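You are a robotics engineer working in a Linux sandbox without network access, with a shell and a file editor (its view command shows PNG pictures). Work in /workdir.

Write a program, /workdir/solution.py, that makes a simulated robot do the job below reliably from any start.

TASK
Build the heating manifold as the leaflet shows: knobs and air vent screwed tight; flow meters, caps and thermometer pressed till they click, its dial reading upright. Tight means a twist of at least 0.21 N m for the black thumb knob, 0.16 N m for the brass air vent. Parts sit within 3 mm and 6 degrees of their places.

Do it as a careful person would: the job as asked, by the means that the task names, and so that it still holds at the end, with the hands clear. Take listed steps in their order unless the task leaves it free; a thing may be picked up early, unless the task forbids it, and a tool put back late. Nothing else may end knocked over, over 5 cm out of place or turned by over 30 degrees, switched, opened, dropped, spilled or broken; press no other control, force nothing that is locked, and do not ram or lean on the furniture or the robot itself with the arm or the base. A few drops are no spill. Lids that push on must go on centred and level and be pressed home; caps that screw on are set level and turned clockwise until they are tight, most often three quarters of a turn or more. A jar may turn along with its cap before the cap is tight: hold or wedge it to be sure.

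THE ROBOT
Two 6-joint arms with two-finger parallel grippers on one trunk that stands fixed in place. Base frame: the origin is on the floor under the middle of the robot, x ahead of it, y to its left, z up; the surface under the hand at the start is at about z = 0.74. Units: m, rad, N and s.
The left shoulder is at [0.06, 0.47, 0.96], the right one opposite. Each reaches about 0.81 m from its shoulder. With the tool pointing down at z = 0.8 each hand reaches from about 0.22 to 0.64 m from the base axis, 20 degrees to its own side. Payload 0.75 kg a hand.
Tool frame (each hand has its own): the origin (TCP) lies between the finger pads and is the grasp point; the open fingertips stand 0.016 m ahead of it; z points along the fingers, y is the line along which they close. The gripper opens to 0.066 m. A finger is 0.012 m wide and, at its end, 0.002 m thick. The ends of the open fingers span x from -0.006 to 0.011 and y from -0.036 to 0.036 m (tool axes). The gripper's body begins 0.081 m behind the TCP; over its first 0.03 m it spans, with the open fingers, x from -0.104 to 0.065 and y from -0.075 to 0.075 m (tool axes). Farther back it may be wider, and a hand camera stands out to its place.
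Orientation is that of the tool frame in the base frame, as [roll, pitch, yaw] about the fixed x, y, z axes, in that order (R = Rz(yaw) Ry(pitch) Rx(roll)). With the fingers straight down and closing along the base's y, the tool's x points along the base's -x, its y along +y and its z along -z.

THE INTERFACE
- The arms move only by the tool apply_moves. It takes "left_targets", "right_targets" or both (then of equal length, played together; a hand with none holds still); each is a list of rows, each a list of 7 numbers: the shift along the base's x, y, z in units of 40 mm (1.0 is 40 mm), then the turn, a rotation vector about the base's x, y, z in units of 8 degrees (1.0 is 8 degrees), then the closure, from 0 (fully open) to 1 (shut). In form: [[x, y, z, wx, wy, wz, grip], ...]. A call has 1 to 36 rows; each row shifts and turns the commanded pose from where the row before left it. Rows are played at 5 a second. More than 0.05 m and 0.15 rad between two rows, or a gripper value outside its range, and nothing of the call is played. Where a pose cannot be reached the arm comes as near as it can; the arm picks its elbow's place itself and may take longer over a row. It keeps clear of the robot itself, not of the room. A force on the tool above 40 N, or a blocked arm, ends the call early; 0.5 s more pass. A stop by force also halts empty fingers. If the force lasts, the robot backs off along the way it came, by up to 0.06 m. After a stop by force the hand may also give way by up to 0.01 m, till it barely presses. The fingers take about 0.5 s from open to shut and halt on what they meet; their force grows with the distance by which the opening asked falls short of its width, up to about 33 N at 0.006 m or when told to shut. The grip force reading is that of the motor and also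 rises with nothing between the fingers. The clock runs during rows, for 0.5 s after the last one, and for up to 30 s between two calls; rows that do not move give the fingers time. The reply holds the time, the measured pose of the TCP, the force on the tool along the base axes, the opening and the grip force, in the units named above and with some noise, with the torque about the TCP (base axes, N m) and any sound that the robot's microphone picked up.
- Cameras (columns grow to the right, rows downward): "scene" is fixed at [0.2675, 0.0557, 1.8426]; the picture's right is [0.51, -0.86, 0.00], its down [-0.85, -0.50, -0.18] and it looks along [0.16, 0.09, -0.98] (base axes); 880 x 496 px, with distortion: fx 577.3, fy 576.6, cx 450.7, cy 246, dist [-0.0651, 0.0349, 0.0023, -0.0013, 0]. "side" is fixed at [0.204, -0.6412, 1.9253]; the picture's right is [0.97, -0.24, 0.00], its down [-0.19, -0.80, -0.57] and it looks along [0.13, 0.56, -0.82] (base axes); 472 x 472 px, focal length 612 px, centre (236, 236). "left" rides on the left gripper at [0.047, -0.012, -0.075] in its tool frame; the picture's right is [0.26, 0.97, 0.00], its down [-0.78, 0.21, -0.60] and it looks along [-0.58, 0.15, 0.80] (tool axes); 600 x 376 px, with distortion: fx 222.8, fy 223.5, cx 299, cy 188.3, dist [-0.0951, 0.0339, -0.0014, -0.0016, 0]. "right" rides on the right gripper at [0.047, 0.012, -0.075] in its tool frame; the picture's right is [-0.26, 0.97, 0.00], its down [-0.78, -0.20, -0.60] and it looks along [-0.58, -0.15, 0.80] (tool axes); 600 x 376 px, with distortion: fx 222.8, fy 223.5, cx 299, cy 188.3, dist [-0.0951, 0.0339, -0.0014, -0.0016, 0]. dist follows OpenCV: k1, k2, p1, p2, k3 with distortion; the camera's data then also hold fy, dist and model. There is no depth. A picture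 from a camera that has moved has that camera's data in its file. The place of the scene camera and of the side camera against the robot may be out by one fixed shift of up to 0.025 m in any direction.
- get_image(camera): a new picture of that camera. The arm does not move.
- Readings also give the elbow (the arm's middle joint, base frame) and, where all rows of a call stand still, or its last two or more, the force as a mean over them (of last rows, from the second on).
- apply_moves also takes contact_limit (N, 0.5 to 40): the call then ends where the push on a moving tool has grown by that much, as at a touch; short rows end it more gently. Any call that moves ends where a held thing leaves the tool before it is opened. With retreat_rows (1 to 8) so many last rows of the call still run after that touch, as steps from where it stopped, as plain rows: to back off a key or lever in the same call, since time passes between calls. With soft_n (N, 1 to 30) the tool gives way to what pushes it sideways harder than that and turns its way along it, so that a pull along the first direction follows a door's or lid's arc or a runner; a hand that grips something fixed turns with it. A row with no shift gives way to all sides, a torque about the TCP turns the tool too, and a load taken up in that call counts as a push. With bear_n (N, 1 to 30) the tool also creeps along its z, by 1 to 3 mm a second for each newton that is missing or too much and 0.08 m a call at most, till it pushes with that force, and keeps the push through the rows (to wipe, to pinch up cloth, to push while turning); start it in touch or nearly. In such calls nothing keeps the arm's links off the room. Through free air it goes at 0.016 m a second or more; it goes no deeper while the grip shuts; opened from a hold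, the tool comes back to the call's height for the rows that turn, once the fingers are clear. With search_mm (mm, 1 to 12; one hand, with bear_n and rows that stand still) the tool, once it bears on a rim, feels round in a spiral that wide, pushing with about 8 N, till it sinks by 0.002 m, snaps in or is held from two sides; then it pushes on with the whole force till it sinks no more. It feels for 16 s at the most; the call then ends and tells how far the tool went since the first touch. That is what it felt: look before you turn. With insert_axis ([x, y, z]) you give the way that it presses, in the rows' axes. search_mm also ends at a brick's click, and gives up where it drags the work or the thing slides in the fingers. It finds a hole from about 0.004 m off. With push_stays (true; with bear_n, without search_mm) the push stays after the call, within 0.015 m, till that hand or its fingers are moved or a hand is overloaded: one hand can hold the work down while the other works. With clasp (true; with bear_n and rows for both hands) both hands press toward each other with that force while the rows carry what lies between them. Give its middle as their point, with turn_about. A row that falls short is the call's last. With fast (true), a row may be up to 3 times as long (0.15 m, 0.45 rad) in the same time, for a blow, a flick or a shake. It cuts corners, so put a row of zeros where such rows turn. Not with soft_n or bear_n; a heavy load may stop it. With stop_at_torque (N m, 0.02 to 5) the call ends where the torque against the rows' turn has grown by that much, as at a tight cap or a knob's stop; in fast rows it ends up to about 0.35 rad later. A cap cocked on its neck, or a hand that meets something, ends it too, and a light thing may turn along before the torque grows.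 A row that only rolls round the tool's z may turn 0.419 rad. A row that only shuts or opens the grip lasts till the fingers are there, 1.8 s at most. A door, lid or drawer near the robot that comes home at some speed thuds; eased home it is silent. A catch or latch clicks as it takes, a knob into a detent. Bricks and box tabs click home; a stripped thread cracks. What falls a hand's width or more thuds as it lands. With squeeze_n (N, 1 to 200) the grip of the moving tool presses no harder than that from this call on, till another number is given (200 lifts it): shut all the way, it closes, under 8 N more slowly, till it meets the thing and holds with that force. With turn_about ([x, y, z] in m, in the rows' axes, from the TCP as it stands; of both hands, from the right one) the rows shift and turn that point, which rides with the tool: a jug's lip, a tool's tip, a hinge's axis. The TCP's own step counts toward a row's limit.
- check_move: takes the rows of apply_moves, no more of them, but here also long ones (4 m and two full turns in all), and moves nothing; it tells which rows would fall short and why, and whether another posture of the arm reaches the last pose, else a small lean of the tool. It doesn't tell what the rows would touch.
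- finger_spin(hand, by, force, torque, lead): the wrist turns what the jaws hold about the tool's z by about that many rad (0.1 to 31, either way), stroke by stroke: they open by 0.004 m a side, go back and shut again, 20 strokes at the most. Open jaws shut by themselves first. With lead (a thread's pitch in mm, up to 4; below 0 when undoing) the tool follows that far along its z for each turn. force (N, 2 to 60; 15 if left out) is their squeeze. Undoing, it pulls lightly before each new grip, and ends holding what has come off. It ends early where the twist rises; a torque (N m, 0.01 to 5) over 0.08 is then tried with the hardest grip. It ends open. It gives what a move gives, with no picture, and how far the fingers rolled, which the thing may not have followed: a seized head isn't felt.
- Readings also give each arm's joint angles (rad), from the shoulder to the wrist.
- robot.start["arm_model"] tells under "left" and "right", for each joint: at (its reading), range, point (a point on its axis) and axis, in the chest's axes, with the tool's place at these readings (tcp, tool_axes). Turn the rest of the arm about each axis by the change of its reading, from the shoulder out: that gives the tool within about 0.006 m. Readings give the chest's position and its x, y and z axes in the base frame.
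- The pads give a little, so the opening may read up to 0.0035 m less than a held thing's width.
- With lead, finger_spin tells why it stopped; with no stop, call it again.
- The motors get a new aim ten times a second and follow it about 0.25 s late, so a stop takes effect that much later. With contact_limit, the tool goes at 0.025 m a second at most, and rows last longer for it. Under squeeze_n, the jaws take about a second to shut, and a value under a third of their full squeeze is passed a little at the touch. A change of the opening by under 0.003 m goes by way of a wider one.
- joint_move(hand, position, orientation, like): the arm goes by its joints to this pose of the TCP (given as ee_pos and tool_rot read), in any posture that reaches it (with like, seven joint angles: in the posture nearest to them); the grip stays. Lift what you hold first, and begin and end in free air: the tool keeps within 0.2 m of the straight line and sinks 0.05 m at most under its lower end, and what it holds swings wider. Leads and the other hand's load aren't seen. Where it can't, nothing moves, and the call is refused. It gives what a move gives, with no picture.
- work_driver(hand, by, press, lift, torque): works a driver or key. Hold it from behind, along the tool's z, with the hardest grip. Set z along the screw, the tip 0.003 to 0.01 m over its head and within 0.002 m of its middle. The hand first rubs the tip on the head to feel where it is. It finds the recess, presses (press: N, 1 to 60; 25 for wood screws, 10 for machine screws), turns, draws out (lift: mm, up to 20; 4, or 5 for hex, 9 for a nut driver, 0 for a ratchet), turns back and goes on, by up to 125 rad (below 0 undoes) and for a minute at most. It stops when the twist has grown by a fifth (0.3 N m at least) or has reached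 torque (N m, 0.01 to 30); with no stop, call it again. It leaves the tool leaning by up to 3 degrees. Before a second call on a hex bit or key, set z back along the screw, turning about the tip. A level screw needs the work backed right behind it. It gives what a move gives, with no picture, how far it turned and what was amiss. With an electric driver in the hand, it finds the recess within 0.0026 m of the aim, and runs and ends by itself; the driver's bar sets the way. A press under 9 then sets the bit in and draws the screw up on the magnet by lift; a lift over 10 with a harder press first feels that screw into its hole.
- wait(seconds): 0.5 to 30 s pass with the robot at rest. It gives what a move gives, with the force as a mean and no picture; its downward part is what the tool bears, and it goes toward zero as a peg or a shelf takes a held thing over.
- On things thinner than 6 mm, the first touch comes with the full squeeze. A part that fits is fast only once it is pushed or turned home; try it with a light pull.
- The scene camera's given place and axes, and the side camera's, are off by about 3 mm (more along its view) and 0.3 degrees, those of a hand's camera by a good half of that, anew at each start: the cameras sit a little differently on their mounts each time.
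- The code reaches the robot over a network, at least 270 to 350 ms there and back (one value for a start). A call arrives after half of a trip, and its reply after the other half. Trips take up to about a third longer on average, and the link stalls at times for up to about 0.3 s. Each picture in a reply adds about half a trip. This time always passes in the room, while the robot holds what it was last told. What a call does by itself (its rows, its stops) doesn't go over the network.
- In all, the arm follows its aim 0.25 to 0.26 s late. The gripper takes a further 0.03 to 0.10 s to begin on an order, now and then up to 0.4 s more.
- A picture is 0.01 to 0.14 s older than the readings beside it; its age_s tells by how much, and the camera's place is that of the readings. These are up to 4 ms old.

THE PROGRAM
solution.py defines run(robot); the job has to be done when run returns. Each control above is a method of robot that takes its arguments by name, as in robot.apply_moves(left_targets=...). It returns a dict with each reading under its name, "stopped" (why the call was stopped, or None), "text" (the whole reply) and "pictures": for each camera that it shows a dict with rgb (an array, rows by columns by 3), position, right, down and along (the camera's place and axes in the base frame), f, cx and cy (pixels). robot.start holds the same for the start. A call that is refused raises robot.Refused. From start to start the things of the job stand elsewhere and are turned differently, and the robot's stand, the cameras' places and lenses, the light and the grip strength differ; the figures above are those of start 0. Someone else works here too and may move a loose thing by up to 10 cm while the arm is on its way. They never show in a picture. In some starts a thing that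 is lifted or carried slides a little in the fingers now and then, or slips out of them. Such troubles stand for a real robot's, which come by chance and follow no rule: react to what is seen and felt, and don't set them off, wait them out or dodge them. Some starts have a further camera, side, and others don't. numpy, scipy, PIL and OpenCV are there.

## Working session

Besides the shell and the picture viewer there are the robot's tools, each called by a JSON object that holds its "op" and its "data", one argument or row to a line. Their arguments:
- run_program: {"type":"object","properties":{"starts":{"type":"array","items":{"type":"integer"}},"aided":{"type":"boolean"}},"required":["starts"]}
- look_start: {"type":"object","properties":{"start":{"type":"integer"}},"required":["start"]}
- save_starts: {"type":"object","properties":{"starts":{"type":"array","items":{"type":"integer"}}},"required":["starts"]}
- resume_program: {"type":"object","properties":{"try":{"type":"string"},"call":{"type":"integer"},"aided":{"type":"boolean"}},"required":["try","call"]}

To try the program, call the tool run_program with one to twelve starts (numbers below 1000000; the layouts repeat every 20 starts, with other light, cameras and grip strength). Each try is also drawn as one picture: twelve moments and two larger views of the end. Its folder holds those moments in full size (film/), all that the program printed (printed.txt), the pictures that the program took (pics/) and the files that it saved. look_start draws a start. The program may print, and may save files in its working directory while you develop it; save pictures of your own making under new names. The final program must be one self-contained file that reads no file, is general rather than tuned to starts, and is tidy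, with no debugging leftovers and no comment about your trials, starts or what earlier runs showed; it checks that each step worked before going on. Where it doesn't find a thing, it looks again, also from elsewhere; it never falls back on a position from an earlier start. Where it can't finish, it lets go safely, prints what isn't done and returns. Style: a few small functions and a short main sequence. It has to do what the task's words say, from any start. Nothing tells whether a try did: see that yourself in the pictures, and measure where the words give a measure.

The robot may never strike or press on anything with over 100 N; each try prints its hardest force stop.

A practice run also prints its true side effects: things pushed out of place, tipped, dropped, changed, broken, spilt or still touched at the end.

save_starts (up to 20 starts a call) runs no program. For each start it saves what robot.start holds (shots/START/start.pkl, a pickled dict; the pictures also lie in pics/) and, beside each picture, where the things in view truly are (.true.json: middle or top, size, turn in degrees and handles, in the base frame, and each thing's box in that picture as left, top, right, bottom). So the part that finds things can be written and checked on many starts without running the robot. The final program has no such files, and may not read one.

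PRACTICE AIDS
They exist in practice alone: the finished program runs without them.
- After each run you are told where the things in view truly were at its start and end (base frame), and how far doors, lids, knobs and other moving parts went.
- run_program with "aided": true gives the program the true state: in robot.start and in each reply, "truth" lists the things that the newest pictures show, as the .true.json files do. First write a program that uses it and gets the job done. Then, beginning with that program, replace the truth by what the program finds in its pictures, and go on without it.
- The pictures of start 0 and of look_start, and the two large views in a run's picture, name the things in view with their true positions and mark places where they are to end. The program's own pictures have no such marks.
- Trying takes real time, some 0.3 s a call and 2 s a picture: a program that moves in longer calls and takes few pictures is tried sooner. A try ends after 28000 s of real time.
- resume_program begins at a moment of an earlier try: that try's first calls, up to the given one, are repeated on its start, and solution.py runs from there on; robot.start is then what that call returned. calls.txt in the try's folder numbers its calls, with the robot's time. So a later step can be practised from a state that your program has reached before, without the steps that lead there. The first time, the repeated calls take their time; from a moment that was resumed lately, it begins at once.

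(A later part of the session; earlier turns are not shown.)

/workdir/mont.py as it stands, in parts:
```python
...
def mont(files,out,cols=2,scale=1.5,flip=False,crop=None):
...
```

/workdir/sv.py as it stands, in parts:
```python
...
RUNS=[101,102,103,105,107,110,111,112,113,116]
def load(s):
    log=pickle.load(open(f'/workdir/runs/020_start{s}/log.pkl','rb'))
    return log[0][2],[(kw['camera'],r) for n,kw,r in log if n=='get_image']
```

```bash
cd /workdir; cat explib2.py; cat spy.py; cat mk.sh; cat sv.py; cat core.py
```

```text
PAD=np.array([3.5,0,8])*MM
def grasp(point,heading,tilt):
    T=np.eye(4);T[:3,:3]=about(2,heading*DEG)@about(1,np.pi-tilt*DEG);T[:3,3]=np.array(point)*MM-T[:3,:3]@PAD;return T
def radial(a,T): return np.degrees(np.arctan2(*(T[:3,3]-a.shoulder)[1::-1]))
def travel(a,goal,z=0.95):
    up=raised(a.tool,max(0,z-a.tool[2,3]));g=raised(goal,max(0,z-goal[2,3]))
    for T in(up,g):
        while a.joints_for(T)[2]<0.55: T[:2,3]-=0.005*unit((T[:3,3]-a.shoulder)[:2])
    a.slide(up,still=0);a.follow(np.r_[a.swing(a.joints_for(g)),a.joints_for(straight(g,goal))])
    print('  travel miss',st(difference(goal,a.tool)),a.joints.round(2))
def settle(a,goal,point=PAD,**k):
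    n=a.robot.n;ok=a.settle(goal,point,**k);print('  settle',ok,a.robot.n-n,st(a.miss(goal,point)))
def calibrate(a,PL,save=False):
    aim=apply(PL,(0,-a.side*0.03,0));h0=radial(a,pose(aim))
    for dh,z,t,d in [(0,160,15,130),(35,130,5,140),(-35,130,25,150)]:
        h=h0+dh;G=grasp((aim[0]*1000-d*np.cos(h*DEG),aim[1]*1000-d*np.sin(h*DEG),740+z),h,t)
        while a.joints_for(G)[2]<0.7: G[:2,3]-=0.005*unit((G[:3,3]-a.shoulder)[:2])
        travel(a,G,0.90);v=a.look();a.find_fingers(a.picture);v=a.view()
        f=Fit(v,PLATE,PL,a.vagueness(a.joints,PL[:3,3]));print('cal',round(f.score,2),round(f.share,2),st(difference(f.place,PL)))
        if f.score>0.4: a.learn(a.joints,PL,f)
        if save: shot('cal',v,[(PLATE,f.place)])
def locate(a,kind,T,pr,tag='',occl=()):
    v=a.look();v.occluders+=list(occl);f=Fit(v,MODELS[kind],T,pr);print('fit',kind,round(f.score,2),round(f.share,2),mm(f.place),st(difference(f.place,T)));shot(tag+kind,v,[(MODELS[kind],f.place)]);return f.place
def inhand(a,kind,held,wide=1):
    v=a.look();R=a.tool[:3,:3];P=np.zeros((6,6));P[:3,:3]=P[3:,3:]=R
    T=a.tool@held;Lv=lever(T[:3,3]-apply(a.tool,PAD))
    pr=Lv@P@np.diag(np.square([2*MM,.7*MM,2*MM,2*DEG,4*DEG,2*DEG]))@P.T@Lv.T*wide**2
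    f=Fit(v,MODELS[kind],T,pr);print('inhand',kind,round(f.score,2),round(f.share,2),mm(f.place),st(difference(f.place,T)),'w',a.opening);shot('held '+kind,v,[(MODELS[kind],f.place)])
    return inverse(a.tool)@f.place,v
def force(a): return np.round(a.reply.get(a.name+'_mean force',a.reply[a.name+'_ft_force']),1),a.reply[a.name+'_moment']
def pick(a,kind,T,G,width,pr=None,**kw):
  for attempt in range(3):
    a.payload=0;travel(a,raised(T@G,0.06));T2=cheat(a,kind,T)
    if np.linalg.norm(T2[:3,3]-T[:3,3])>0.008: print('MOVED',mm(T2));T=T2;travel(a,raised(T@G,0.06))
    T=locate(a,kind,T,spread(4,1.5,.4,2 if kind[-3:] in('bar','dge') else 0) if pr is None else pr)
    a.creep(raised(T@G,0.04),PAD);a.creep(raised(T@G,0.01),PAD);print('  down',st(a.miss(raised(T@G,0.01),PAD)))
    T=locate(a,kind,T,spread(1.5,1,.3,.5),'at ');settle(a,T@G,across=0.8)
    a.set_fingers(width+8);a.set_fingers(0,**kw);print('  shut %.1f'%a.opening,a.reply[a.name+'_grip_force'],force(a))
    assert abs(a.opening-width)<5,'empty'
    held=inverse(a.tool)@T;a.payload=6*(kind[-3:]=='bar');g=raised(a.tool,0.06);a.slide(g,0.012,still=3);print('  lift',st(difference(g,a.tool)),'%.1f'%a.opening,force(a))
    if abs(a.opening-width)<5: return inhand(a,kind,held)[0]
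    a.set_fingers(66)
def truth_of(a,name):
    for t in a.reply.get('truth',[]):
        if name in t['name']: print('   truth',t)
def keep(name,*arms,**more): pickle.dump(([{k:v for k,v in a.__dict__.items() if k not in('robot','picture','reply')} for a in arms],more),open(name,'wb'))
def revive(robot,path):
    ds,more=pickle.load(open(path,'rb'));out=[]
    for d in ds:
        a=Arm.__new__(Arm);a.__dict__.update(d);a.robot=robot;a.note(robot.start);out.append(a)
    return (*out,more)
def offer(a,kind,held,goal,hover,ref,refT,z=0.9,occl=()):
    travel(a,raised(goal,hover+0.03)@inverse(held),z);a.creep(raised(goal,hover+0.015)@inverse(held),held[:3,3]);g=goal
    for it in range(2):
        held,v=inhand(a,kind,held);v.occluders+=[(MODELS[kind],a.tool@held),*occl]
        P=a.vagueness(a.joints,refT[:3,3])+spread(.3,.3,0,.05);f=Fit(v,ref,refT,P);d=difference(f.place,refT);chi=d@np.linalg.solve(P,d)
        if chi<20: g=f.place@inverse(refT)@goal
        print('ref',round(f.score,2),round(f.share,2),'chi %.0f'%chi,st(difference(g,goal)));shot('ref',v,[(ref,f.place)])
        G=raised(g,hover+0.006*(1-it))@inverse(held)
        if it: settle(a,G,held[:3,3])
        else: a.creep(G,held[:3,3]);print('  creep',st(a.miss(G,held[:3,3])))
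    return held,g
def lower(a,held,goal,dzs):
    for dz in dzs:
        a.creep(raised(goal,dz*MM)@inverse(held),held[:3,3],0.005,still=3);print('lower',dz,st(difference(a.tool@held,goal)),force(a))
def arc(a,centre,h0,h1,tilt,dz=0,pace=7):
    n=int(abs(h1-h0)/pace)+1
    return a.joints_for(np.array([grasp(centre*1000+(0,0,dz*s),h0+(h1-h0)*s,tilt) for s in eased(n)]))
def padof(a): return apply(a.tool,PAD)
def heading(a): return yaw_of(a.tool@pose(turn=(0,0,-np.pi/2)))/DEG+0 if False else np.degrees(np.arctan2(-a.tool[0,1],a.tool[1,1]))
def group(*items):
    return Model([(c,apply(T,lo*MM)/MM,apply(T,up*MM)/MM) for m,T in items for c,lo,up in m.solids],3)
def insert(a,kind,held,goal,mouth,ref,refT,occl=(),z=0.9,depth=5):
    for k,off in enumerate([(0,0),(0,0),(2,0),(-1,1.7),(-1,-1.7)]):
        held,g=offer(a,kind,held,goal,(mouth+8)*MM,ref,refT,z if k==0 else (goal@inverse(held))[2,3]+mouth*MM+0.055,occl)
        g=nudged(g,np.r_[off,0,0,0,0]*MM)
        if any(off): settle(a,raised(g,(mouth+6)*MM)@inverse(held),held[:3,3])
        for dz in(mouth+3,mouth-depth):
            a.creep(raised(g,dz*MM)@inverse(held),held[:3,3],0.005,still=2);print('  sink',dz,st(difference(a.tool@held,g)),force(a))
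        if difference(a.tool@held,g)[2]<(mouth-2)*MM: return held,g
    assert 0,'no insertion'
def screw(a,kind,axis,z,grip,tilt,h0,half,n,torque,width):
    for k in range(n):
        h=heading(a);c=padof(a)
        a.follow(arc(a,c,h,h0-half,tilt,-2),still=2,stop_at_torque=torque)
        print(k,'turned %.0f'%(h-heading(a)),(padof(a)*1000).round(1),force(a),'w %.1f'%a.opening)
        a.set_fingers(width+14);c2=padof(a)
        h=heading(a);base=np.r_[axis,z+(grip+6)*MM]
        a.follow(arc(a,c2,h,h0+half,tilt,(base[2]-c2[2])*1000))
        T=locate(a,kind,pose(np.r_[axis,z]),spread(1.5,1,1,0));axis=T[:2,3];z=T[2,3]
        settle(a,grasp(T[:3,3]*1000+(0,0,grip),h0+half,tilt),across=1)
        a.set_fingers(0);assert a.opening>width-4

def cheat(a,kind,T):
    best=None
    for c in(a.name,'scene'):
      for t in a.robot.get_image(camera=c).get('truth',[]):
        if kind in t['name'] and not t.get('tilt'):
            y={'bar':t['yaw']+90,'dge':(t['yaw']-90+90-yaw_of(T)/DEG)%180-90+yaw_of(T)/DEG}.get(kind[-3:],yaw_of(T)/DEG)*DEG
            p=np.array(t['centre'][:2])+(kind[-3:]=='bar')*0.0075*np.array([np.cos(y),np.sin(y)]);d=np.linalg.norm(p-T[:2,3])
            if d<0.11 and(best is None or d<best[0]): best=d,pose((*p,T[2,3]),(0,0,y))
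    return best[1] if best else T


import pickle,time,os
class Spy:
    def __init__(s,robot): s._r=robot;s.start=robot.start;s.Refused=robot.Refused;s.log=[('start',{},robot.start)];s.n=0;s.verbose=True
    def __getattr__(s,name):
        f=getattr(s._r,name)
        def call(**kw):
            r=f(**kw);s.n+=1;s.log.append((name,kw,r))
            if name!='get_image':
                extra=[l for l in r['text'].split('\n') if not l.startswith(('left_','right_','clock','chest','left joints','right joints')) and 'so far' not in l]
                if extra or r['stopped']: print('      [%d t=%.0f] %s'%(s.n,r['clock'],name),r['stopped'],'|',' | '.join(extra))
            return r
        return call
    def save(s): pickle.dump(s.log,open('log.pkl','wb'))
def mm(T): 
    z=T[:3,2];return '(%.1f %.1f %.1f | lean %.1f %.1f yaw %.1f)'%(*(T[:3,3]*1000),z[0]/DEG,z[1]/DEG,yaw_of(T)/DEG)
def st(d): return '[%.1f %.1f %.1f | %.1f %.1f %.1f]'%(*(d[:3]*1000),*(d[3:]/DEG))
SHOT=[0]
def shot(tag,view,items=(),scale=1.5):
    im=cv2.resize((255*(view.rgb/255.)**0.8).astype(np.uint8),None,fx=scale,fy=scale,interpolation=cv2.INTER_CUBIC)
    for m,T in items:
        o=Outline(view,m,T,1500)
        for p,r in zip(o.pixels,o.rim):
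            q=((p+0.5)*scale-0.5).round().astype(int); im[q[1]:q[1]+1,q[0]:q[0]+2]=(0,255,0) if r else (255,0,255)
    SHOT[0]+=1;cv2.putText(im,'%d %s'%(SHOT[0],tag),(5,18),0,0.55,(0,255,0),1)
    cv2.imwrite('s%03d.jpg'%SHOT[0],im[...,::-1],[1,92])
#!/bin/sh
cd /workdir; cat src/[a-g]_*.py spy.py explib2.py exp.py > solution.py
import pickle,glob
RUNS=[101,102,103,105,107,110,111,112,113,116]
def load(s):
    log=pickle.load(open(f'/workdir/runs/020_start{s}/log.pkl','rb'))
    return log[0][2],[(kw['camera'],r) for n,kw,r in log if n=='get_image']
import glob
exec(''.join(open(f).read() for f in sorted(glob.glob('/workdir/src/[a-g]_*.py'))))
from dev import camR,save,start,truth,Rot,pickle
def campose(p,R=None,T=None):
    M=np.eye(4);M[:3,:3]=camR(p) if R is None else R;M[:3,3]=p['position'] if T is None else T;return M
def draw(view,items,scale=2,crop=None,gamma=0.8,dot=2):
    im=cv2.resize((255*(view.rgb/255.)**gamma).astype(np.uint8),None,fx=scale,fy=scale,interpolation=cv2.INTER_CUBIC)
    for k,(m,T) in enumerate(items):
        o=Outline(view,m,T,3000)
        for p,r in zip(o.pixels,o.rim):
            q=((p+0.5)*scale-0.5).round().astype(int); im[q[1]:q[1]+dot,q[0]:q[0]+dot]=(0,255,0) if r else (255,0,255)
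    if crop is not None: im=im[max(0,int(crop[1]*scale)):int(crop[3]*scale),max(0,int(crop[0]*scale)):int(crop[2]*scale)]
    return np.ascontiguousarray(im[...,::-1])
def shape_fit(make,par,obs,free=None,rounds=(2,2,1.5,1.2,1,0.8,0.8,0.7),sig=1.0):
    """obs: list of [view,place,prior,guess]; joint fit of shape parameters and poses"""
    par=dict(par);keys=free or list(par);p0=dict(par)
    for reach in rounds:
        m=make(par);D=[]
        for k in keys:
            m2=make({**par,k:par[k]+1e-3}); D.append((m2.points-m.points)/1e-3 if m2.points.shape==m.points.shape else 0*m.points)
        D=np.stack(D,-1);n=len(keys);H=np.eye(n)/sig**2*0.1;g=-0.1*np.array([par[k]-p0[k] for k in keys])/sig**2;back=[]
        for ob in obs:
            v,T,pr,G=ob;o=Outline(v,m,T,800)
            if len(o.index)<12: back.append(None);continue
            off,w=o.offsets(v,reach);A=np.einsum('ni,nij->nj',o.normals,o.motion);B=np.einsum('nj,njk->nk',A[:,:3]@T[:3,:3],D[o.index]);w=w*min(1,o.stride/8)/0.25
            S=np.linalg.inv(pr+1e-14*np.eye(6));Haa=(A.T*w)@A+S;Hab=(A.T*w)@B;ga=(A.T*w)@off-S@difference(T,G);K=np.linalg.inv(Haa)
            H+=(B.T*w)@B-Hab.T@K@Hab;g+=(B.T*w)@off-Hab.T@K@ga;back.append((K,Hab,ga))
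        dx=np.linalg.solve(H,g)
        for k,d in zip(keys,dx): par[k]+=d
        for ob,b in zip(obs,back):
            if b: ob[1]=nudged(ob[1],b[0]@(b[2]-b[1]@dx))
    sd=np.sqrt(np.diag(np.linalg.inv(H)))
    print(', '.join('%s=%.2f(%.2f)'%(k,par[k],s) for k,s in zip(keys,sd)))
    return par
CAM={'left':(( 0.047,-0.012,-0.075)),'right':(0.047,0.012,-0.075)}
def toolpose(r,h):
    M=np.eye(4);M[:3,:3]=Rot.from_euler('xyz',r[h+'_tool_rot']).as_matrix();M[:3,3]=r[h+'_ee_pos'];return M
def group_fit(make,par,groups,free=None,rounds=(3,2,2,1.5,1.2,1,0.8,0.8),sig=1.0):
    """groups: [[(view,arg),...],place,prior,guess]"""
    par=dict(par);keys=free or list(par);p0=dict(par)
    for reach in rounds:
        cache={};n=len(keys);H=np.eye(n)/sig**2*0.1;g=-0.1*np.array([par[k]-p0[k] for k in keys])/sig**2;back=[]
        for ob in groups:
            vs,T,pr,G=ob;S=np.linalg.inv(pr+1e-14*np.eye(6));Haa=S.copy();Hab=np.zeros((6,n));ga=-S@difference(T,G)
            for v,arg in vs:
                if arg not in cache:
                    m=make(par,arg);D=[]
                    for k in keys:
                        m2=make({**par,k:par[k]+1e-3},arg); D.append((m2.points-m.points)/1e-3 if m2.points.shape==m.points.shape else 0*m.points)
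                    cache[arg]=m,np.stack(D,-1)
                m,D=cache[arg];o=Outline(v,m,T,800)
                if len(o.index)<12: continue
                off,w=o.offsets(v,reach);A=np.einsum('ni,nij->nj',o.normals,o.motion);B=np.einsum('nj,njk->nk',A[:,:3]@T[:3,:3],D[o.index]);w=w*min(1,o.stride/8)/0.25
                Haa+=(A.T*w)@A;Hab+=(A.T*w)@B;ga+=(A.T*w)@off;H+=(B.T*w)@B;g+=(B.T*w)@off
            K=np.linalg.inv(Haa);H-=Hab.T@K@Hab;g-=Hab.T@K@ga;back.append((K,Hab,ga))
        dx=np.linalg.solve(H,g)
        for k,d in zip(keys,dx): par[k]+=d
        for ob,b in zip(groups,back): ob[1]=nudged(ob[1],b[0]@(b[2]-b[1]@dx))
    sd=np.sqrt(np.diag(np.linalg.inv(H)))
    print(', '.join('%s=%.2f(%.2f)'%(k,par[k],s) for k,s in zip(keys,sd)))
    return par
MOUNT={h:np.array([[s*0.256,-0.7758,-0.5767,0.0473],[0.9667,s*0.2054,s*0.1527,-s*0.0124],[0,-0.5966,0.8025,-0.0755],[0,0,0,1]]) for h,s in(('left',1),('right',-1))}
```

```bash
cd /workdir; cat exp_019.py; cat exp_020.py; cat dev.py; cat mont.py
```

```text
def expA(robot,torque):
        L=Arm(robot,'left');R=Arm(robot,'right');PL=pose((0.527,0.10,0.74))
        calibrate(R,PL)
        travel(R,grasp((300,-400,1000),20,0),0.95)
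        calibrate(L,PL);on=[(PLATE,np.eye(4))]
        for kind,T,x,G in(('supply bar',pose((0.3815,0.113,0.74),(0,0,-2*DEG)),37,grasp((-7.5,0,17),-90,25)),('return bar',pose((0.2975,0.049,0.74),(0,0,4*DEG)),-37,grasp((-7.5,0,17),-90,10))):
            held=pick(L,kind,T,G,45)
            held,goal=insert(L,kind,held,PL@pose((x*MM,0,24*MM)),12,group(*on),PL,depth=8)
            lower(L,held,goal,(-4,));on.append((MODELS[kind],pose((x*MM,0,24*MM))))
            L.set_fingers(56);L.payload=0;L.slide(raised(L.tool,0.05),0.012);L.set_fingers(66)
        travel(L,grasp((300,450,1000),-20,0),1.0);REF=group(*on)
        keep('k0.pkl',L,R);print('CALL',robot.n)
        kind='bridge';T=pose((.5,-.119,.74),(0,0,8*DEG))
        held=pick(R,kind,T,grasp((0,0,13.5),0,32),20,squeeze_n=12)
        held,goal=insert(R,kind,held,PL@pose((0,-.122,.047)),22,REF,PL,depth=8)
        lower(R,held,goal,(-1,))
        R.set_fingers(36,squeeze_n=200);R.slide(raised(R.tool,0.05),0.012);R.set_fingers(66);locate(R,kind,goal,spread(2,2,1,1),'end ');occl=[(MODELS[kind],PL@pose((0,-.122,.047)))]
        kind='knob';T=pose((.644,-.203,.74));h=radial(R,T)
        held=pick(R,kind,T,grasp((0,0,15),h,38),29)
        g=PL@pose((0,-.122,.062));g=g@pose(turn=(0,0,(radial(R,g)-h+20)*DEG))
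        held,goal=insert(R,kind,held,g,14,REF,PL,occl,depth=7)
        lower(R,held,goal,(3,));keep('k2.pkl',L,R,held=held,goal=goal);print('CALL',robot.n)
        T=R.tool@inhand(R,kind,held)[0]
        screw2(R,kind,pose(T[:3,3]),15,38,50,30,torque,28.5)
def barpose(L,kind,T):
    T=cheat(L,kind,T);p=apply(T,(0,0.0,0));h=radial(L,T)
    travel(L,grasp((p[0]*1000-70*np.cos(h*DEG),p[1]*1000-70*np.sin(h*DEG),860),h,10),0.9)
    return locate(L,kind,T,spread(4,1.5,.4,2))
def bring(L,kind,T,z,width,barkind,B,y,seat,mouth,tilt,tilt0=None,occl=(),**kw):
    h=radial(L,T);held=pick(L,kind,T,grasp((0,0,z),h,tilt),width,**kw)
    g=B@pose((0,y*MM,seat*MM));g[:3,:3]=about(2,(radial(L,g)-h)*DEG)
    return offer(L,kind,held,g,(mouth+7)*MM,MODELS[barkind],B,0.9,occl)
def away(L,kind,g,width):
    L.set_fingers(width+14);L.slide(raised(L.tool,0.05),0.012);L.set_fingers(66);locate(L,kind,g,spread(1.5,4,1,0),'end ')
def state(L,held,g,tag): print(tag,st(difference(L.tool@held,g)),force(L),'w %.1f'%L.opening)
GIVE=np.array([4,4.5,4,4,4,4])*1e-3
def press(a,held,g,levels=(8,14,20,26)):
    q=a.joints.copy();T,ax,pt=a.chain(q);tau=-np.cross(ax,T[:3,3]-pt)[:,2];last=T
    for F in levels:
        nxt=a.chain(q+GIVE*tau*F)[0];d=difference(nxt,last);last=nxt
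        a.play_rows([d/3]*3+[np.zeros(6)]*2);state(a,held,g,'press %d'%F)
        if 'snap' in a.reply['text'] or a.reply['stopped']: break
    ok='snap' in a.reply['text']
    if not a.reply['stopped']: a.play_rows([difference(T,last)/3]*3)
    state(a,held,g,'eased');return ok
def screw2(a,kind,T,grip,tilt,half,n,torque,width,more=2):
    h0=radial(a,T);still=np.zeros(6)
    for k in range(n):
        h=heading(a);c=padof(a);a.set_fingers(0)
        a.follow(arc(a,c,h,h0-half,tilt,0,8),still=2,**({'stop_at_torque':torque} if torque else {}))
        stop=a.reply['stopped'];print(k,'t %.0f turned %.0f'%(a.reply['clock'],h-heading(a)),(padof(a)*1000).round(1),force(a),'w %.1f'%a.opening,end=' ')
        a.set_fingers(width+14);c2=padof(a)
        h=heading(a);base=T[:3,3]+(0,0,(grip+3)*MM)
        a.follow(arc(a,c2,h,h0+half,tilt,(base[2]-c2[2])*1000,8))
        v=a.look();f=Fit(v,MODELS[kind],T,spread(1.5,1,.3,0));print('fit %.2f'%f.score,mm(f.place));T=pose(f.place[:3,3])
        if k%6==0 or stop: shot('screw',v,[(MODELS[kind],T)])
        a.settle(grasp(T[:3,3]*1000+(0,0,grip),h0+half,tilt),PAD,across=1.5,upward=3.5,tries=3)
        if stop:
            more-=1
            if more<0: break
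def expB(robot):
    L=Arm(robot,'left');R=Arm(robot,'right');PL=pose((0.527,0.10,0.74))
    travel(R,grasp((300,-400,1000),20,0),0.95);calibrate(L,PL)
    B=barpose(L,'supply bar',pose((0.3815,0.113,0.74),(0,0,-2*DEG)))
    for kind,xy,z,w,y,seat,mouth,tilt in(('flow meter',(.271,.276),29,19,84,31,13,20),('flow meter',(.255,.349),44,15,0,31,13,20),('thermometer',(.635,.283),29,35,-84,31,13,22),('insert',(.367,.492),25,18.2,42,31,13,20),('cap',(.41,-.175),28,28,42,30.5,30,20)):
      try:
        bk='supply bar';a=L
        if kind!='flow meter': bk='return bar';B=barpose(L,bk,pose((0.2975,0.049,0.74),(0,0,4*DEG)))
        if kind=='cap': travel(L,grasp((300,450,1000),-20,0),1.0);a=R;calibrate(R,PL);B=barpose(R,bk,B)
        held,g=bring(a,kind,pose((*xy,.74)),z,w,bk,B,y,seat,mouth,tilt)
        lower(a,held,g,(mouth+2,mouth-5,3)+((0,) if kind!='insert' else ()))
        if kind!='insert': press(a,held,g)
        inhand(a,kind,held);away(a,kind,g,w)
        for t in a.reply.get('truth',[]):
            if kind in t['name'] and t['centre'][2]>.78: print('   truth',t['centre'],t['foot_top_z'],t['tilt'])
      except Exception as e: print('FAILED',repr(e));a.set_fingers(66)
def expC(robot,torque):
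    L=Arm(robot,'left');R=Arm(robot,'right');PL=pose((0.527,0.10,0.74))
    travel(R,grasp((300,-400,1000),20,0),0.95);calibrate(L,PL)
    kind='supply bar';held=pick(L,kind,pose((0.3815,0.113,0.74),(0,0,-2*DEG)),grasp((-7.5,0,17),-90,25),45);B=PL@pose((37*MM,0,24*MM))
    held,goal=insert(L,kind,held,B,12,PLATE,PL,depth=8);lower(L,held,goal,(-4,))
    L.set_fingers(56);L.payload=0;L.slide(raised(L.tool,0.05),0.012);L.set_fingers(66)
    kind='vent';T=pose((.517,.449,.74));h=radial(L,T);held=pick(L,kind,T,grasp((0,0,48),h,42),28.4)
    g=B@pose((0,-.084,.031));g[:3,:3]=about(2,(radial(L,g)-h)*DEG)
    held,g=insert(L,kind,held,g,13,MODELS['supply bar'],B,depth=5)
    T=L.tool@inhand(L,kind,held)[0]
    screw2(L,kind,pose(T[:3,3]),48,42,40,45,torque,29)
def run(robot):
    robot=Spy(robot);f=robot.start['pictures']['scene']['f']
    try:
        if f==608.4: expB(robot)
        elif f==545.2: expC(robot,0.25)
        elif f==471.1: expC(robot,0)
        else: expA(robot,0.3 if f==577.3 else 0)
    finally: robot.save()
TOUR={'left':[(270,420,890,0,-5),(500,420,890,0,0),(380,220,900,-40,15),(470,230,880,-90,20),(370,130,880,-5,10),(280,220,890,-60,0)],
      'right':[(280,-200,890,20,-5),(520,-220,890,10,8),(380,-50,900,50,15),(440,-90,880,85,15),(350,-30,880,10,20)]}
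def park(a): travel(a,grasp((10,-a.side*230,1000),a.side*101,0),1.0)
def run(robot):
    robot=Spy(robot)
    import builtins;p=builtins.print
    try:
        builtins.print=lambda *a,**k:p(*a,**k) if '[' in str(a[0]) else None
        L=Arm(robot,'left');R=Arm(robot,'right');park(R);park(L)
        for c in robot.start['pictures']:
            if c in('scene','side'): robot.get_image(camera=c)
        for a in(L,R):
            for x,y,z,h,t in TOUR[a.name]: travel(a,grasp((x,y,z),h,t),0.9);a.look()
            park(a)
        robot.get_image(camera='scene')
    finally: robot.save()
import numpy as np, cv2, pickle, json
from scipy.spatial.transform import Rotation as Rot
def start(s): return pickle.load(open(f'/workdir/shots/{s}/start.pkl','rb'))
def truth(s,c='scene'): return json.load(open(f'/workdir/shots/{s}/pics/000_{c}.true.json'))['things']
def camR(p):
    R=np.array([p['right'],p['down'],p['along']],float).T
    u,_,v=np.linalg.svd(R); return u@v
def proj(p,P,R=None,t=None):
    R=camR(p) if R is None else R; t=np.array(p['position']) if t is None else t
    c=(np.asarray(P,float)-t)@R
    x,y=c[...,0]/c[...,2],c[...,1]/c[...,2]
    k1,k2,p1,p2,k3=p.get('dist',[0]*5)
    r2=x*x+y*y; k=1+k1*r2+k2*r2*r2
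    return np.stack([p['cx']+p['f']*(x*k+2*p1*x*y+p2*(r2+2*x*x)),p['cy']+p.get('fy',p['f'])*(y*k+p1*(r2+2*y*y)+2*p2*x*y)],-1)
def rays(p,uv):
    K=np.array([[p['f'],0,p['cx']],[0,p.get('fy',p['f']),p['cy']],[0,0,1.]])
    q=cv2.undistortPointsIter(np.asarray(uv,float).reshape(-1,1,2),K,np.array(p.get('dist',[0]*5),float),None,None,(3,50,1e-9)).reshape(-1,2)
    return np.c_[q,np.ones(len(q))]
def back(p,uv,z,R=None,t=None):
    R=camR(p) if R is None else R; t=np.array(p['position']) if t is None else t
    d=rays(p,uv)@R.T
    return t+d*((z-t[2])/d[:,2])[:,None]
def ortho(p,z,x0,x1,y0,y1,res,R=None,t=None):
    xs=np.arange(x1,x0,-res); ys=np.arange(y1,y0,-res)
    X,Y=np.meshgrid(xs,ys,indexing='ij')
    uv=proj(p,np.stack([X,Y,np.full_like(X,z)],-1),R,t).astype(np.float32)
    return cv2.remap(p['rgb'],uv[...,0],uv[...,1],cv2.INTER_CUBIC)
def save(f,rgb): cv2.imwrite(f,np.ascontiguousarray(rgb[...,::-1]))
def calib(s,c='scene'):
    from scipy.optimize import least_squares
    p=start(s)['pictures'][c]; T=truth(s,c)
    T=[t for t in T if 'box' in t and max(t['size'])<0.06 and not t['tilt']]
    P=np.array([t['centre'] for t in T]); uv=np.array([[(t['box'][0]+t['box'][2])/2,(t['box'][1]+t['box'][3])/2] for t in T])
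    r=least_squares(lambda x:(proj(p,P,t=p['position']+x)-uv).ravel(),np.zeros(3))
    return r.x,np.abs(r.fun).max()
import sys,cv2,numpy as np
def mont(files,out,cols=2,scale=1.5,flip=False,crop=None):
    ims=[]
    for f in files:
        im=cv2.imread(f) if isinstance(f,str) else f
        if crop: im=im[crop[1]:crop[3],crop[0]:crop[2]]
        if flip: im=im[::-1,::-1]
        im=cv2.resize(np.ascontiguousarray(im),None,fx=scale,fy=scale,interpolation=cv2.INTER_CUBIC)
        if isinstance(f,str): cv2.putText(im,f.split('/')[-1][:-4],(5,18),0,0.55,(0,255,0),1)
        ims.append(im)
    H=max(i.shape[0] for i in ims);W=max(i.shape[1] for i in ims)
    rows=(len(ims)+cols-1)//cols
    o=np.zeros((rows*H,cols*W,3),np.uint8)
    for k,i in enumerate(ims): o[k//cols*H:k//cols*H+i.shape[0],k%cols*W:k%cols*W+i.shape[1]]=i
    cv2.imwrite(out,o)
if __name__=='__main__':
    import argparse
    p=argparse.ArgumentParser();p.add_argument('f',nargs='+');p.add_argument('-o',default='v/a.png');p.add_argument('-c',type=int,default=2);p.add_argument('-s',type=float,default=1.5);p.add_argument('--flip',action='store_true');p.add_argument('--crop',type=int,nargs=4)
    a=p.parse_args();mont(a.f,a.o,a.c,a.s,a.flip,a.crop)
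```

```bash
cd /workdir; cat > /tmp/a.py <<'E'
from sv import *;from mont import mont
import numpy as np,cv2
ims=[]
for s in RUNS:
    st,L=load(s);c,r=L[0];p=r['pictures'][c];print(s,[c for c,_ in L][:3],p['rgb'].shape,p['f'],np.round(p['position'],2),np.round(p['right'],2),np.round(p['along'],2))
    ims.append(p['rgb'][...,::-1])
mont(ims[:4],'v/a.png',2,1.1)
E
python3 - < /tmp/a.py
```

```text
101 ['scene', 'side', 'left'] (496, 880, 3) 433.5 [ 0.22 -0.08  1.79] [ 0.47 -0.88  0.  ] [ 0.17  0.09 -0.98]
102 ['scene', 'side', 'left'] (496, 880, 3) 580.3 [ 0.2  -0.03  1.91] [ 0.29 -0.96  0.  ] [ 0.18  0.06 -0.98]
103 ['scene', 'side', 'left'] (496, 880, 3) 511.2 [0.53 0.18 1.84] [-0.58  0.82  0.  ] [-0.09 -0.06 -0.99]
105 ['scene', 'side', 'left'] (496, 880, 3) 468.3 [ 0.19 -0.13  1.76] [ 0.69 -0.72  0.  ] [ 0.22  0.21 -0.95]
107 ['scene', 'side', 'left'] (496, 880, 3) 534.3 [ 0.14 -0.2   1.78] [ 0.67 -0.74  0.  ] [ 0.29  0.27 -0.92]
110 ['scene', 'side', 'left'] (496, 880, 3) 630.9 [-0.13 -0.18  2.13] [ 0.53 -0.85  0.  ] [ 0.33  0.21 -0.92]
111 ['scene', 'side', 'left'] (496, 880, 3) 618.5 [0.33 0.18 2.22] [-0.74 -0.67  0.  ] [ 0.07 -0.07 -1.  ]
112 ['scene', 'side', 'left'] (496, 880, 3) 459.5 [0.08 0.01 1.77] [ 0.46 -0.89  0.  ] [ 0.24  0.12 -0.96]
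113 ['scene', 'side', 'left'] (496, 880, 3) 538.9 [ 0.16 -0.18  1.79] [ 0.8 -0.6  0. ] [ 0.22  0.29 -0.93]
116 ['scene', 'side', 'left'] (496, 880, 3) 630.9 [-0.02 -0.06  2.11] [ 0.34 -0.94  0.  ] [ 0.33  0.12 -0.94]
```

View /workdir/v/a.png

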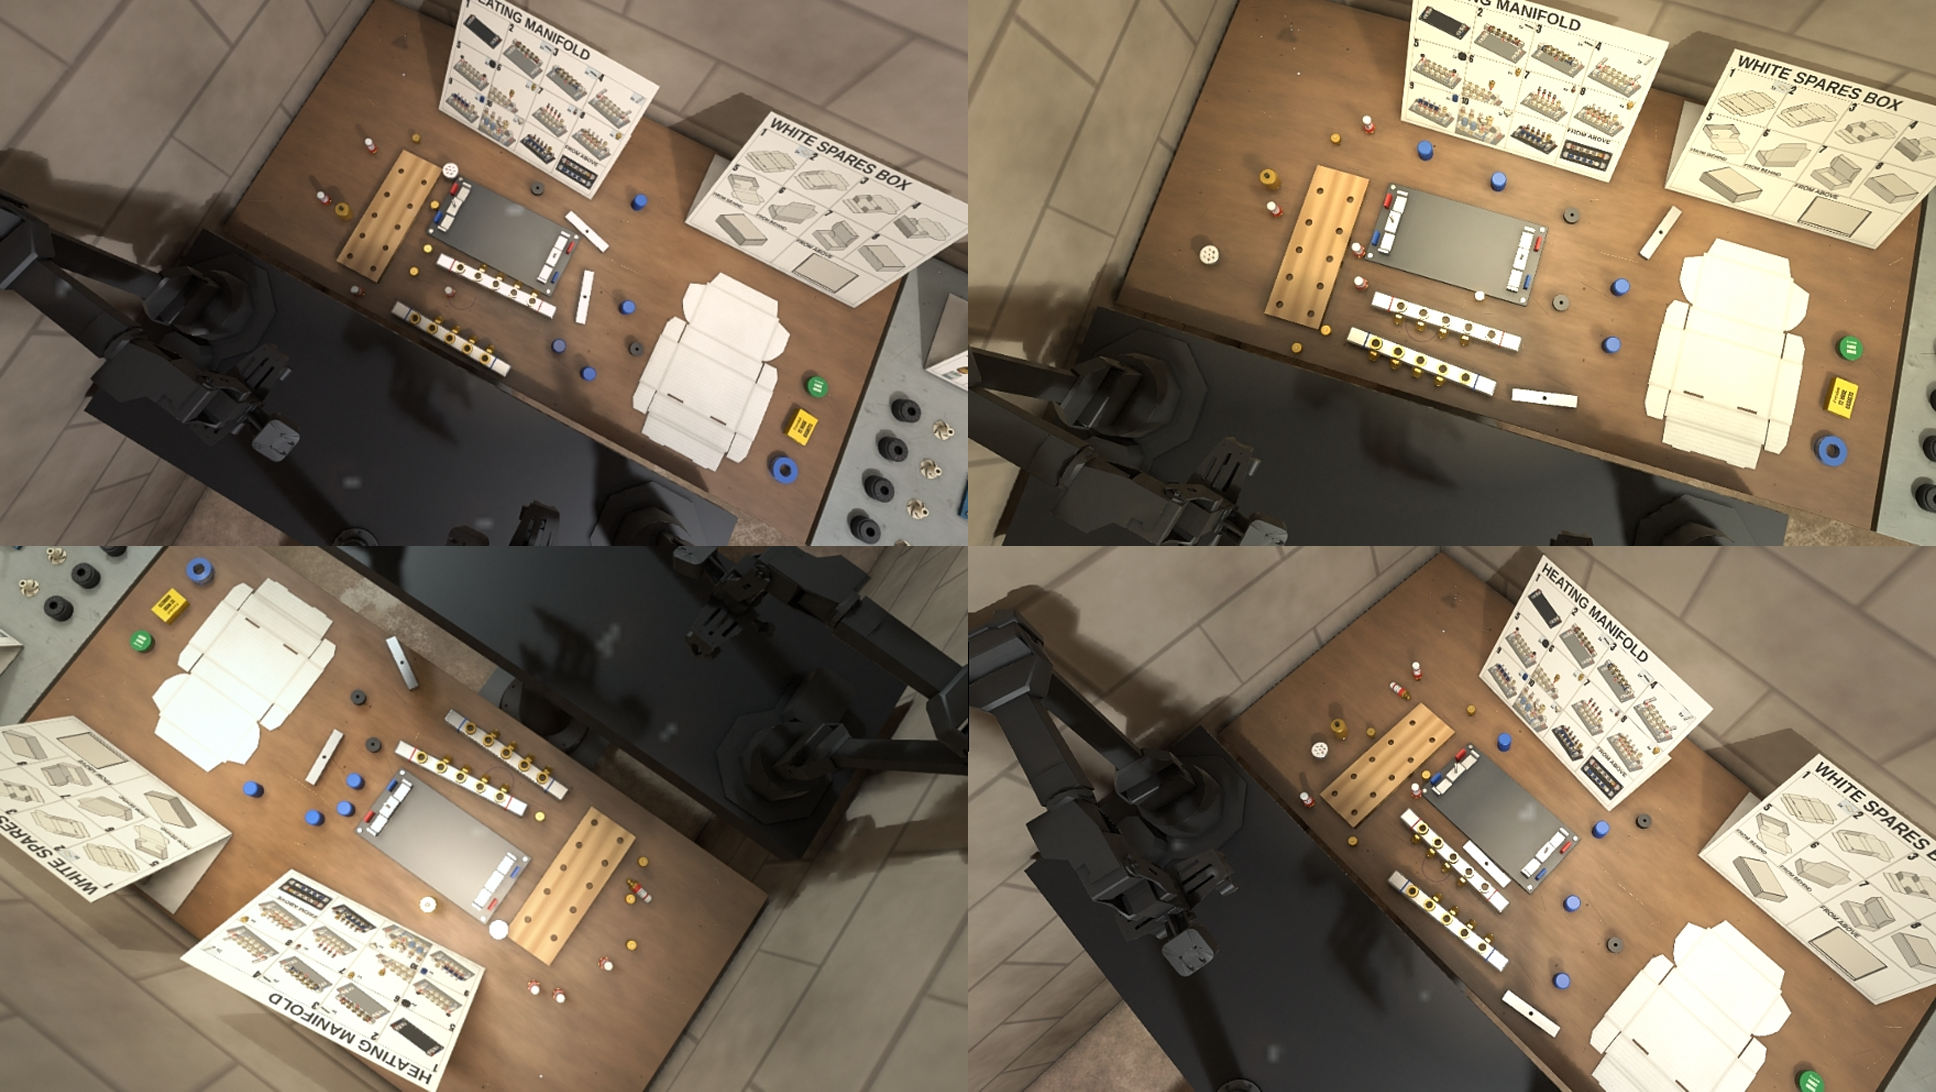

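```bash
cd /workdir; cat > /tmp/a.py <<'E'
from sv import *
st,L=load(105)
for t in L[0][1]['truth']: print({k:v for k,v in t.items() if k!='box'})
print(L[0][1].keys()); print(st['pictures'].keys(), st['pictures']['side'].keys())
import numpy as np
for s in RUNS:
    st,L=load(s);a={t['name']:t['centre'] for t in L[0][1]['truth']};b={t['name']:t['centre'] for t in L[-1][1]['truth']}
    print(s,len(a),len(b),[(k,a[k],b[k]) for k in a if k in b and np.linalg.norm(np.subtract(a[k],b[k]))>0.003])
E
python3 - < /tmp/a.py; cat runs/020_start105/printed.txt | head; ls runs/020_start105 shots/0 shots/0/pics
```

```text
{'name': 'red-banded supply bar', 'centre': [0.336, 0.05, 0.762], 'size': [0.28, 0.045, 0.044], 'yaw': -90.0, 'tilt': 0, 'foot_top_z': [0.74, 0.784]}
{'name': 'blue-banded return bar', 'centre': [0.257, -0.023, 0.762], 'size': [0.28, 0.045, 0.044], 'yaw': 96.0, 'tilt': 0, 'foot_top_z': [0.74, 0.784]}
{'name': 'clamp bridge', 'centre': [0.383, -0.002, 0.747], 'size': [0.02, 0.116, 0.015], 'yaw': -2.0, 'tilt': 0, 'foot_top_z': [0.74, 0.755]}
{'name': 'clamp bridge', 'centre': [0.235, -0.253, 0.747], 'size': [0.02, 0.116, 0.015], 'yaw': 8.0, 'tilt': 0, 'foot_top_z': [0.74, 0.755]}
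{'name': 'brass valve insert', 'centre': [0.42, 0.372, 0.754], 'size': [0.019, 0.019, 0.029], 'yaw': 102.0, 'tilt': 0, 'foot_top_z': [0.74, 0.769]}
{'name': 'brass valve insert', 'centre': [0.23, 0.221, 0.754], 'size': [0.019, 0.019, 0.029], 'yaw': -21.0, 'tilt': 0, 'foot_top_z': [0.74, 0.769]}
{'name': 'brass valve insert', 'centre': [0.608, 0.254, 0.754], 'size': [0.019, 0.019, 0.029], 'yaw': -49.0, 'tilt': 0, 'foot_top_z': [0.74, 0.769]}
{'name': 'brass valve insert', 'centre': [0.432, 0.216, 0.754], 'size': [0.019, 0.019, 0.029], 'yaw': -96.0, 'tilt': 0, 'foot_top_z': [0.74, 0.769]}
{'name': 'black thumb knob', 'centre': [0.671, -0.175, 0.749], 'size': [0.029, 0.029, 0.019], 'yaw': -138.0, 'tilt': 0, 'foot_top_z': [0.74, 0.759]}
{'name': 'black thumb knob', 'centre': [0.437, -0.287, 0.749], 'size': [0.029, 0.029, 0.019], 'yaw': -67.0, 'tilt': 0, 'foot_top_z': [0.74, 0.759]}
{'name': 'flow meter', 'centre': [0.591, 0.404, 0.769], 'size': [0.023, 0.02, 0.058], 'yaw': 95.0, 'tilt': 0, 'foot_top_z': [0.74, 0.798]}
{'name': 'blue valve cap', 'centre': [0.439, -0.176, 0.757], 'size': [0.028, 0.028, 0.035], 'yaw': 142.0, 'tilt': 0, 'foot_top_z': [0.74, 0.775]}
{'name': 'flow meter', 'centre': [0.538, 0.404, 0.75], 'size': [0.023, 0.02, 0.058], 'yaw': 2.0, 'tilt': 95, 'foot_top_z': [0.736, 0.764]}
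{'name': 'blue valve cap', 'centre': [0.317, -0.255, 0.757], 'size': [0.028, 0.028, 0.035], 'yaw': -176.0, 'tilt': 0, 'foot_top_z': [0.74, 0.775]}
{'name': 'flow meter', 'centre': [0.224, 0.35, 0.769], 'size': [0.023, 0.02, 0.058], 'yaw': -68.0, 'tilt': 0, 'foot_top_z': [0.74, 0.798]}
{'name': 'blue valve cap', 'centre': [0.602, 0.151, 0.757], 'size': [0.028, 0.028, 0.035], 'yaw': 69.0, 'tilt': 0, 'foot_top_z': [0.74, 0.775]}
dict_keys(['stopped', 'text', 'taken', 'truth', 'pictures'])
dict_keys(['scene', 'right', 'left', 'side']) dict_keys(['position', 'right', 'down', 'along', 'f', 'cx', 'cy', 'age_s', 'rgb'])
101 7 7 []
102 7 7 []
103 7 7 []
105 7 7 []
107 7 7 []
110 7 7 []
111 7 7 []
112 7 7 []
113 7 7 []
116 7 7 []
runs/020_start105:
calls.txt
film
film.png
log.pkl
pics
printed.txt
solution.py

shots/0:
pics
start.pkl

shots/0/pics:
000_left.json
000_left.png
000_left.true.json
000_right.json
000_right.png
000_right.true.json
000_scene.json
000_scene.png
000_scene.true.json
000_side.json
000_side.png
000_side.true.json
```

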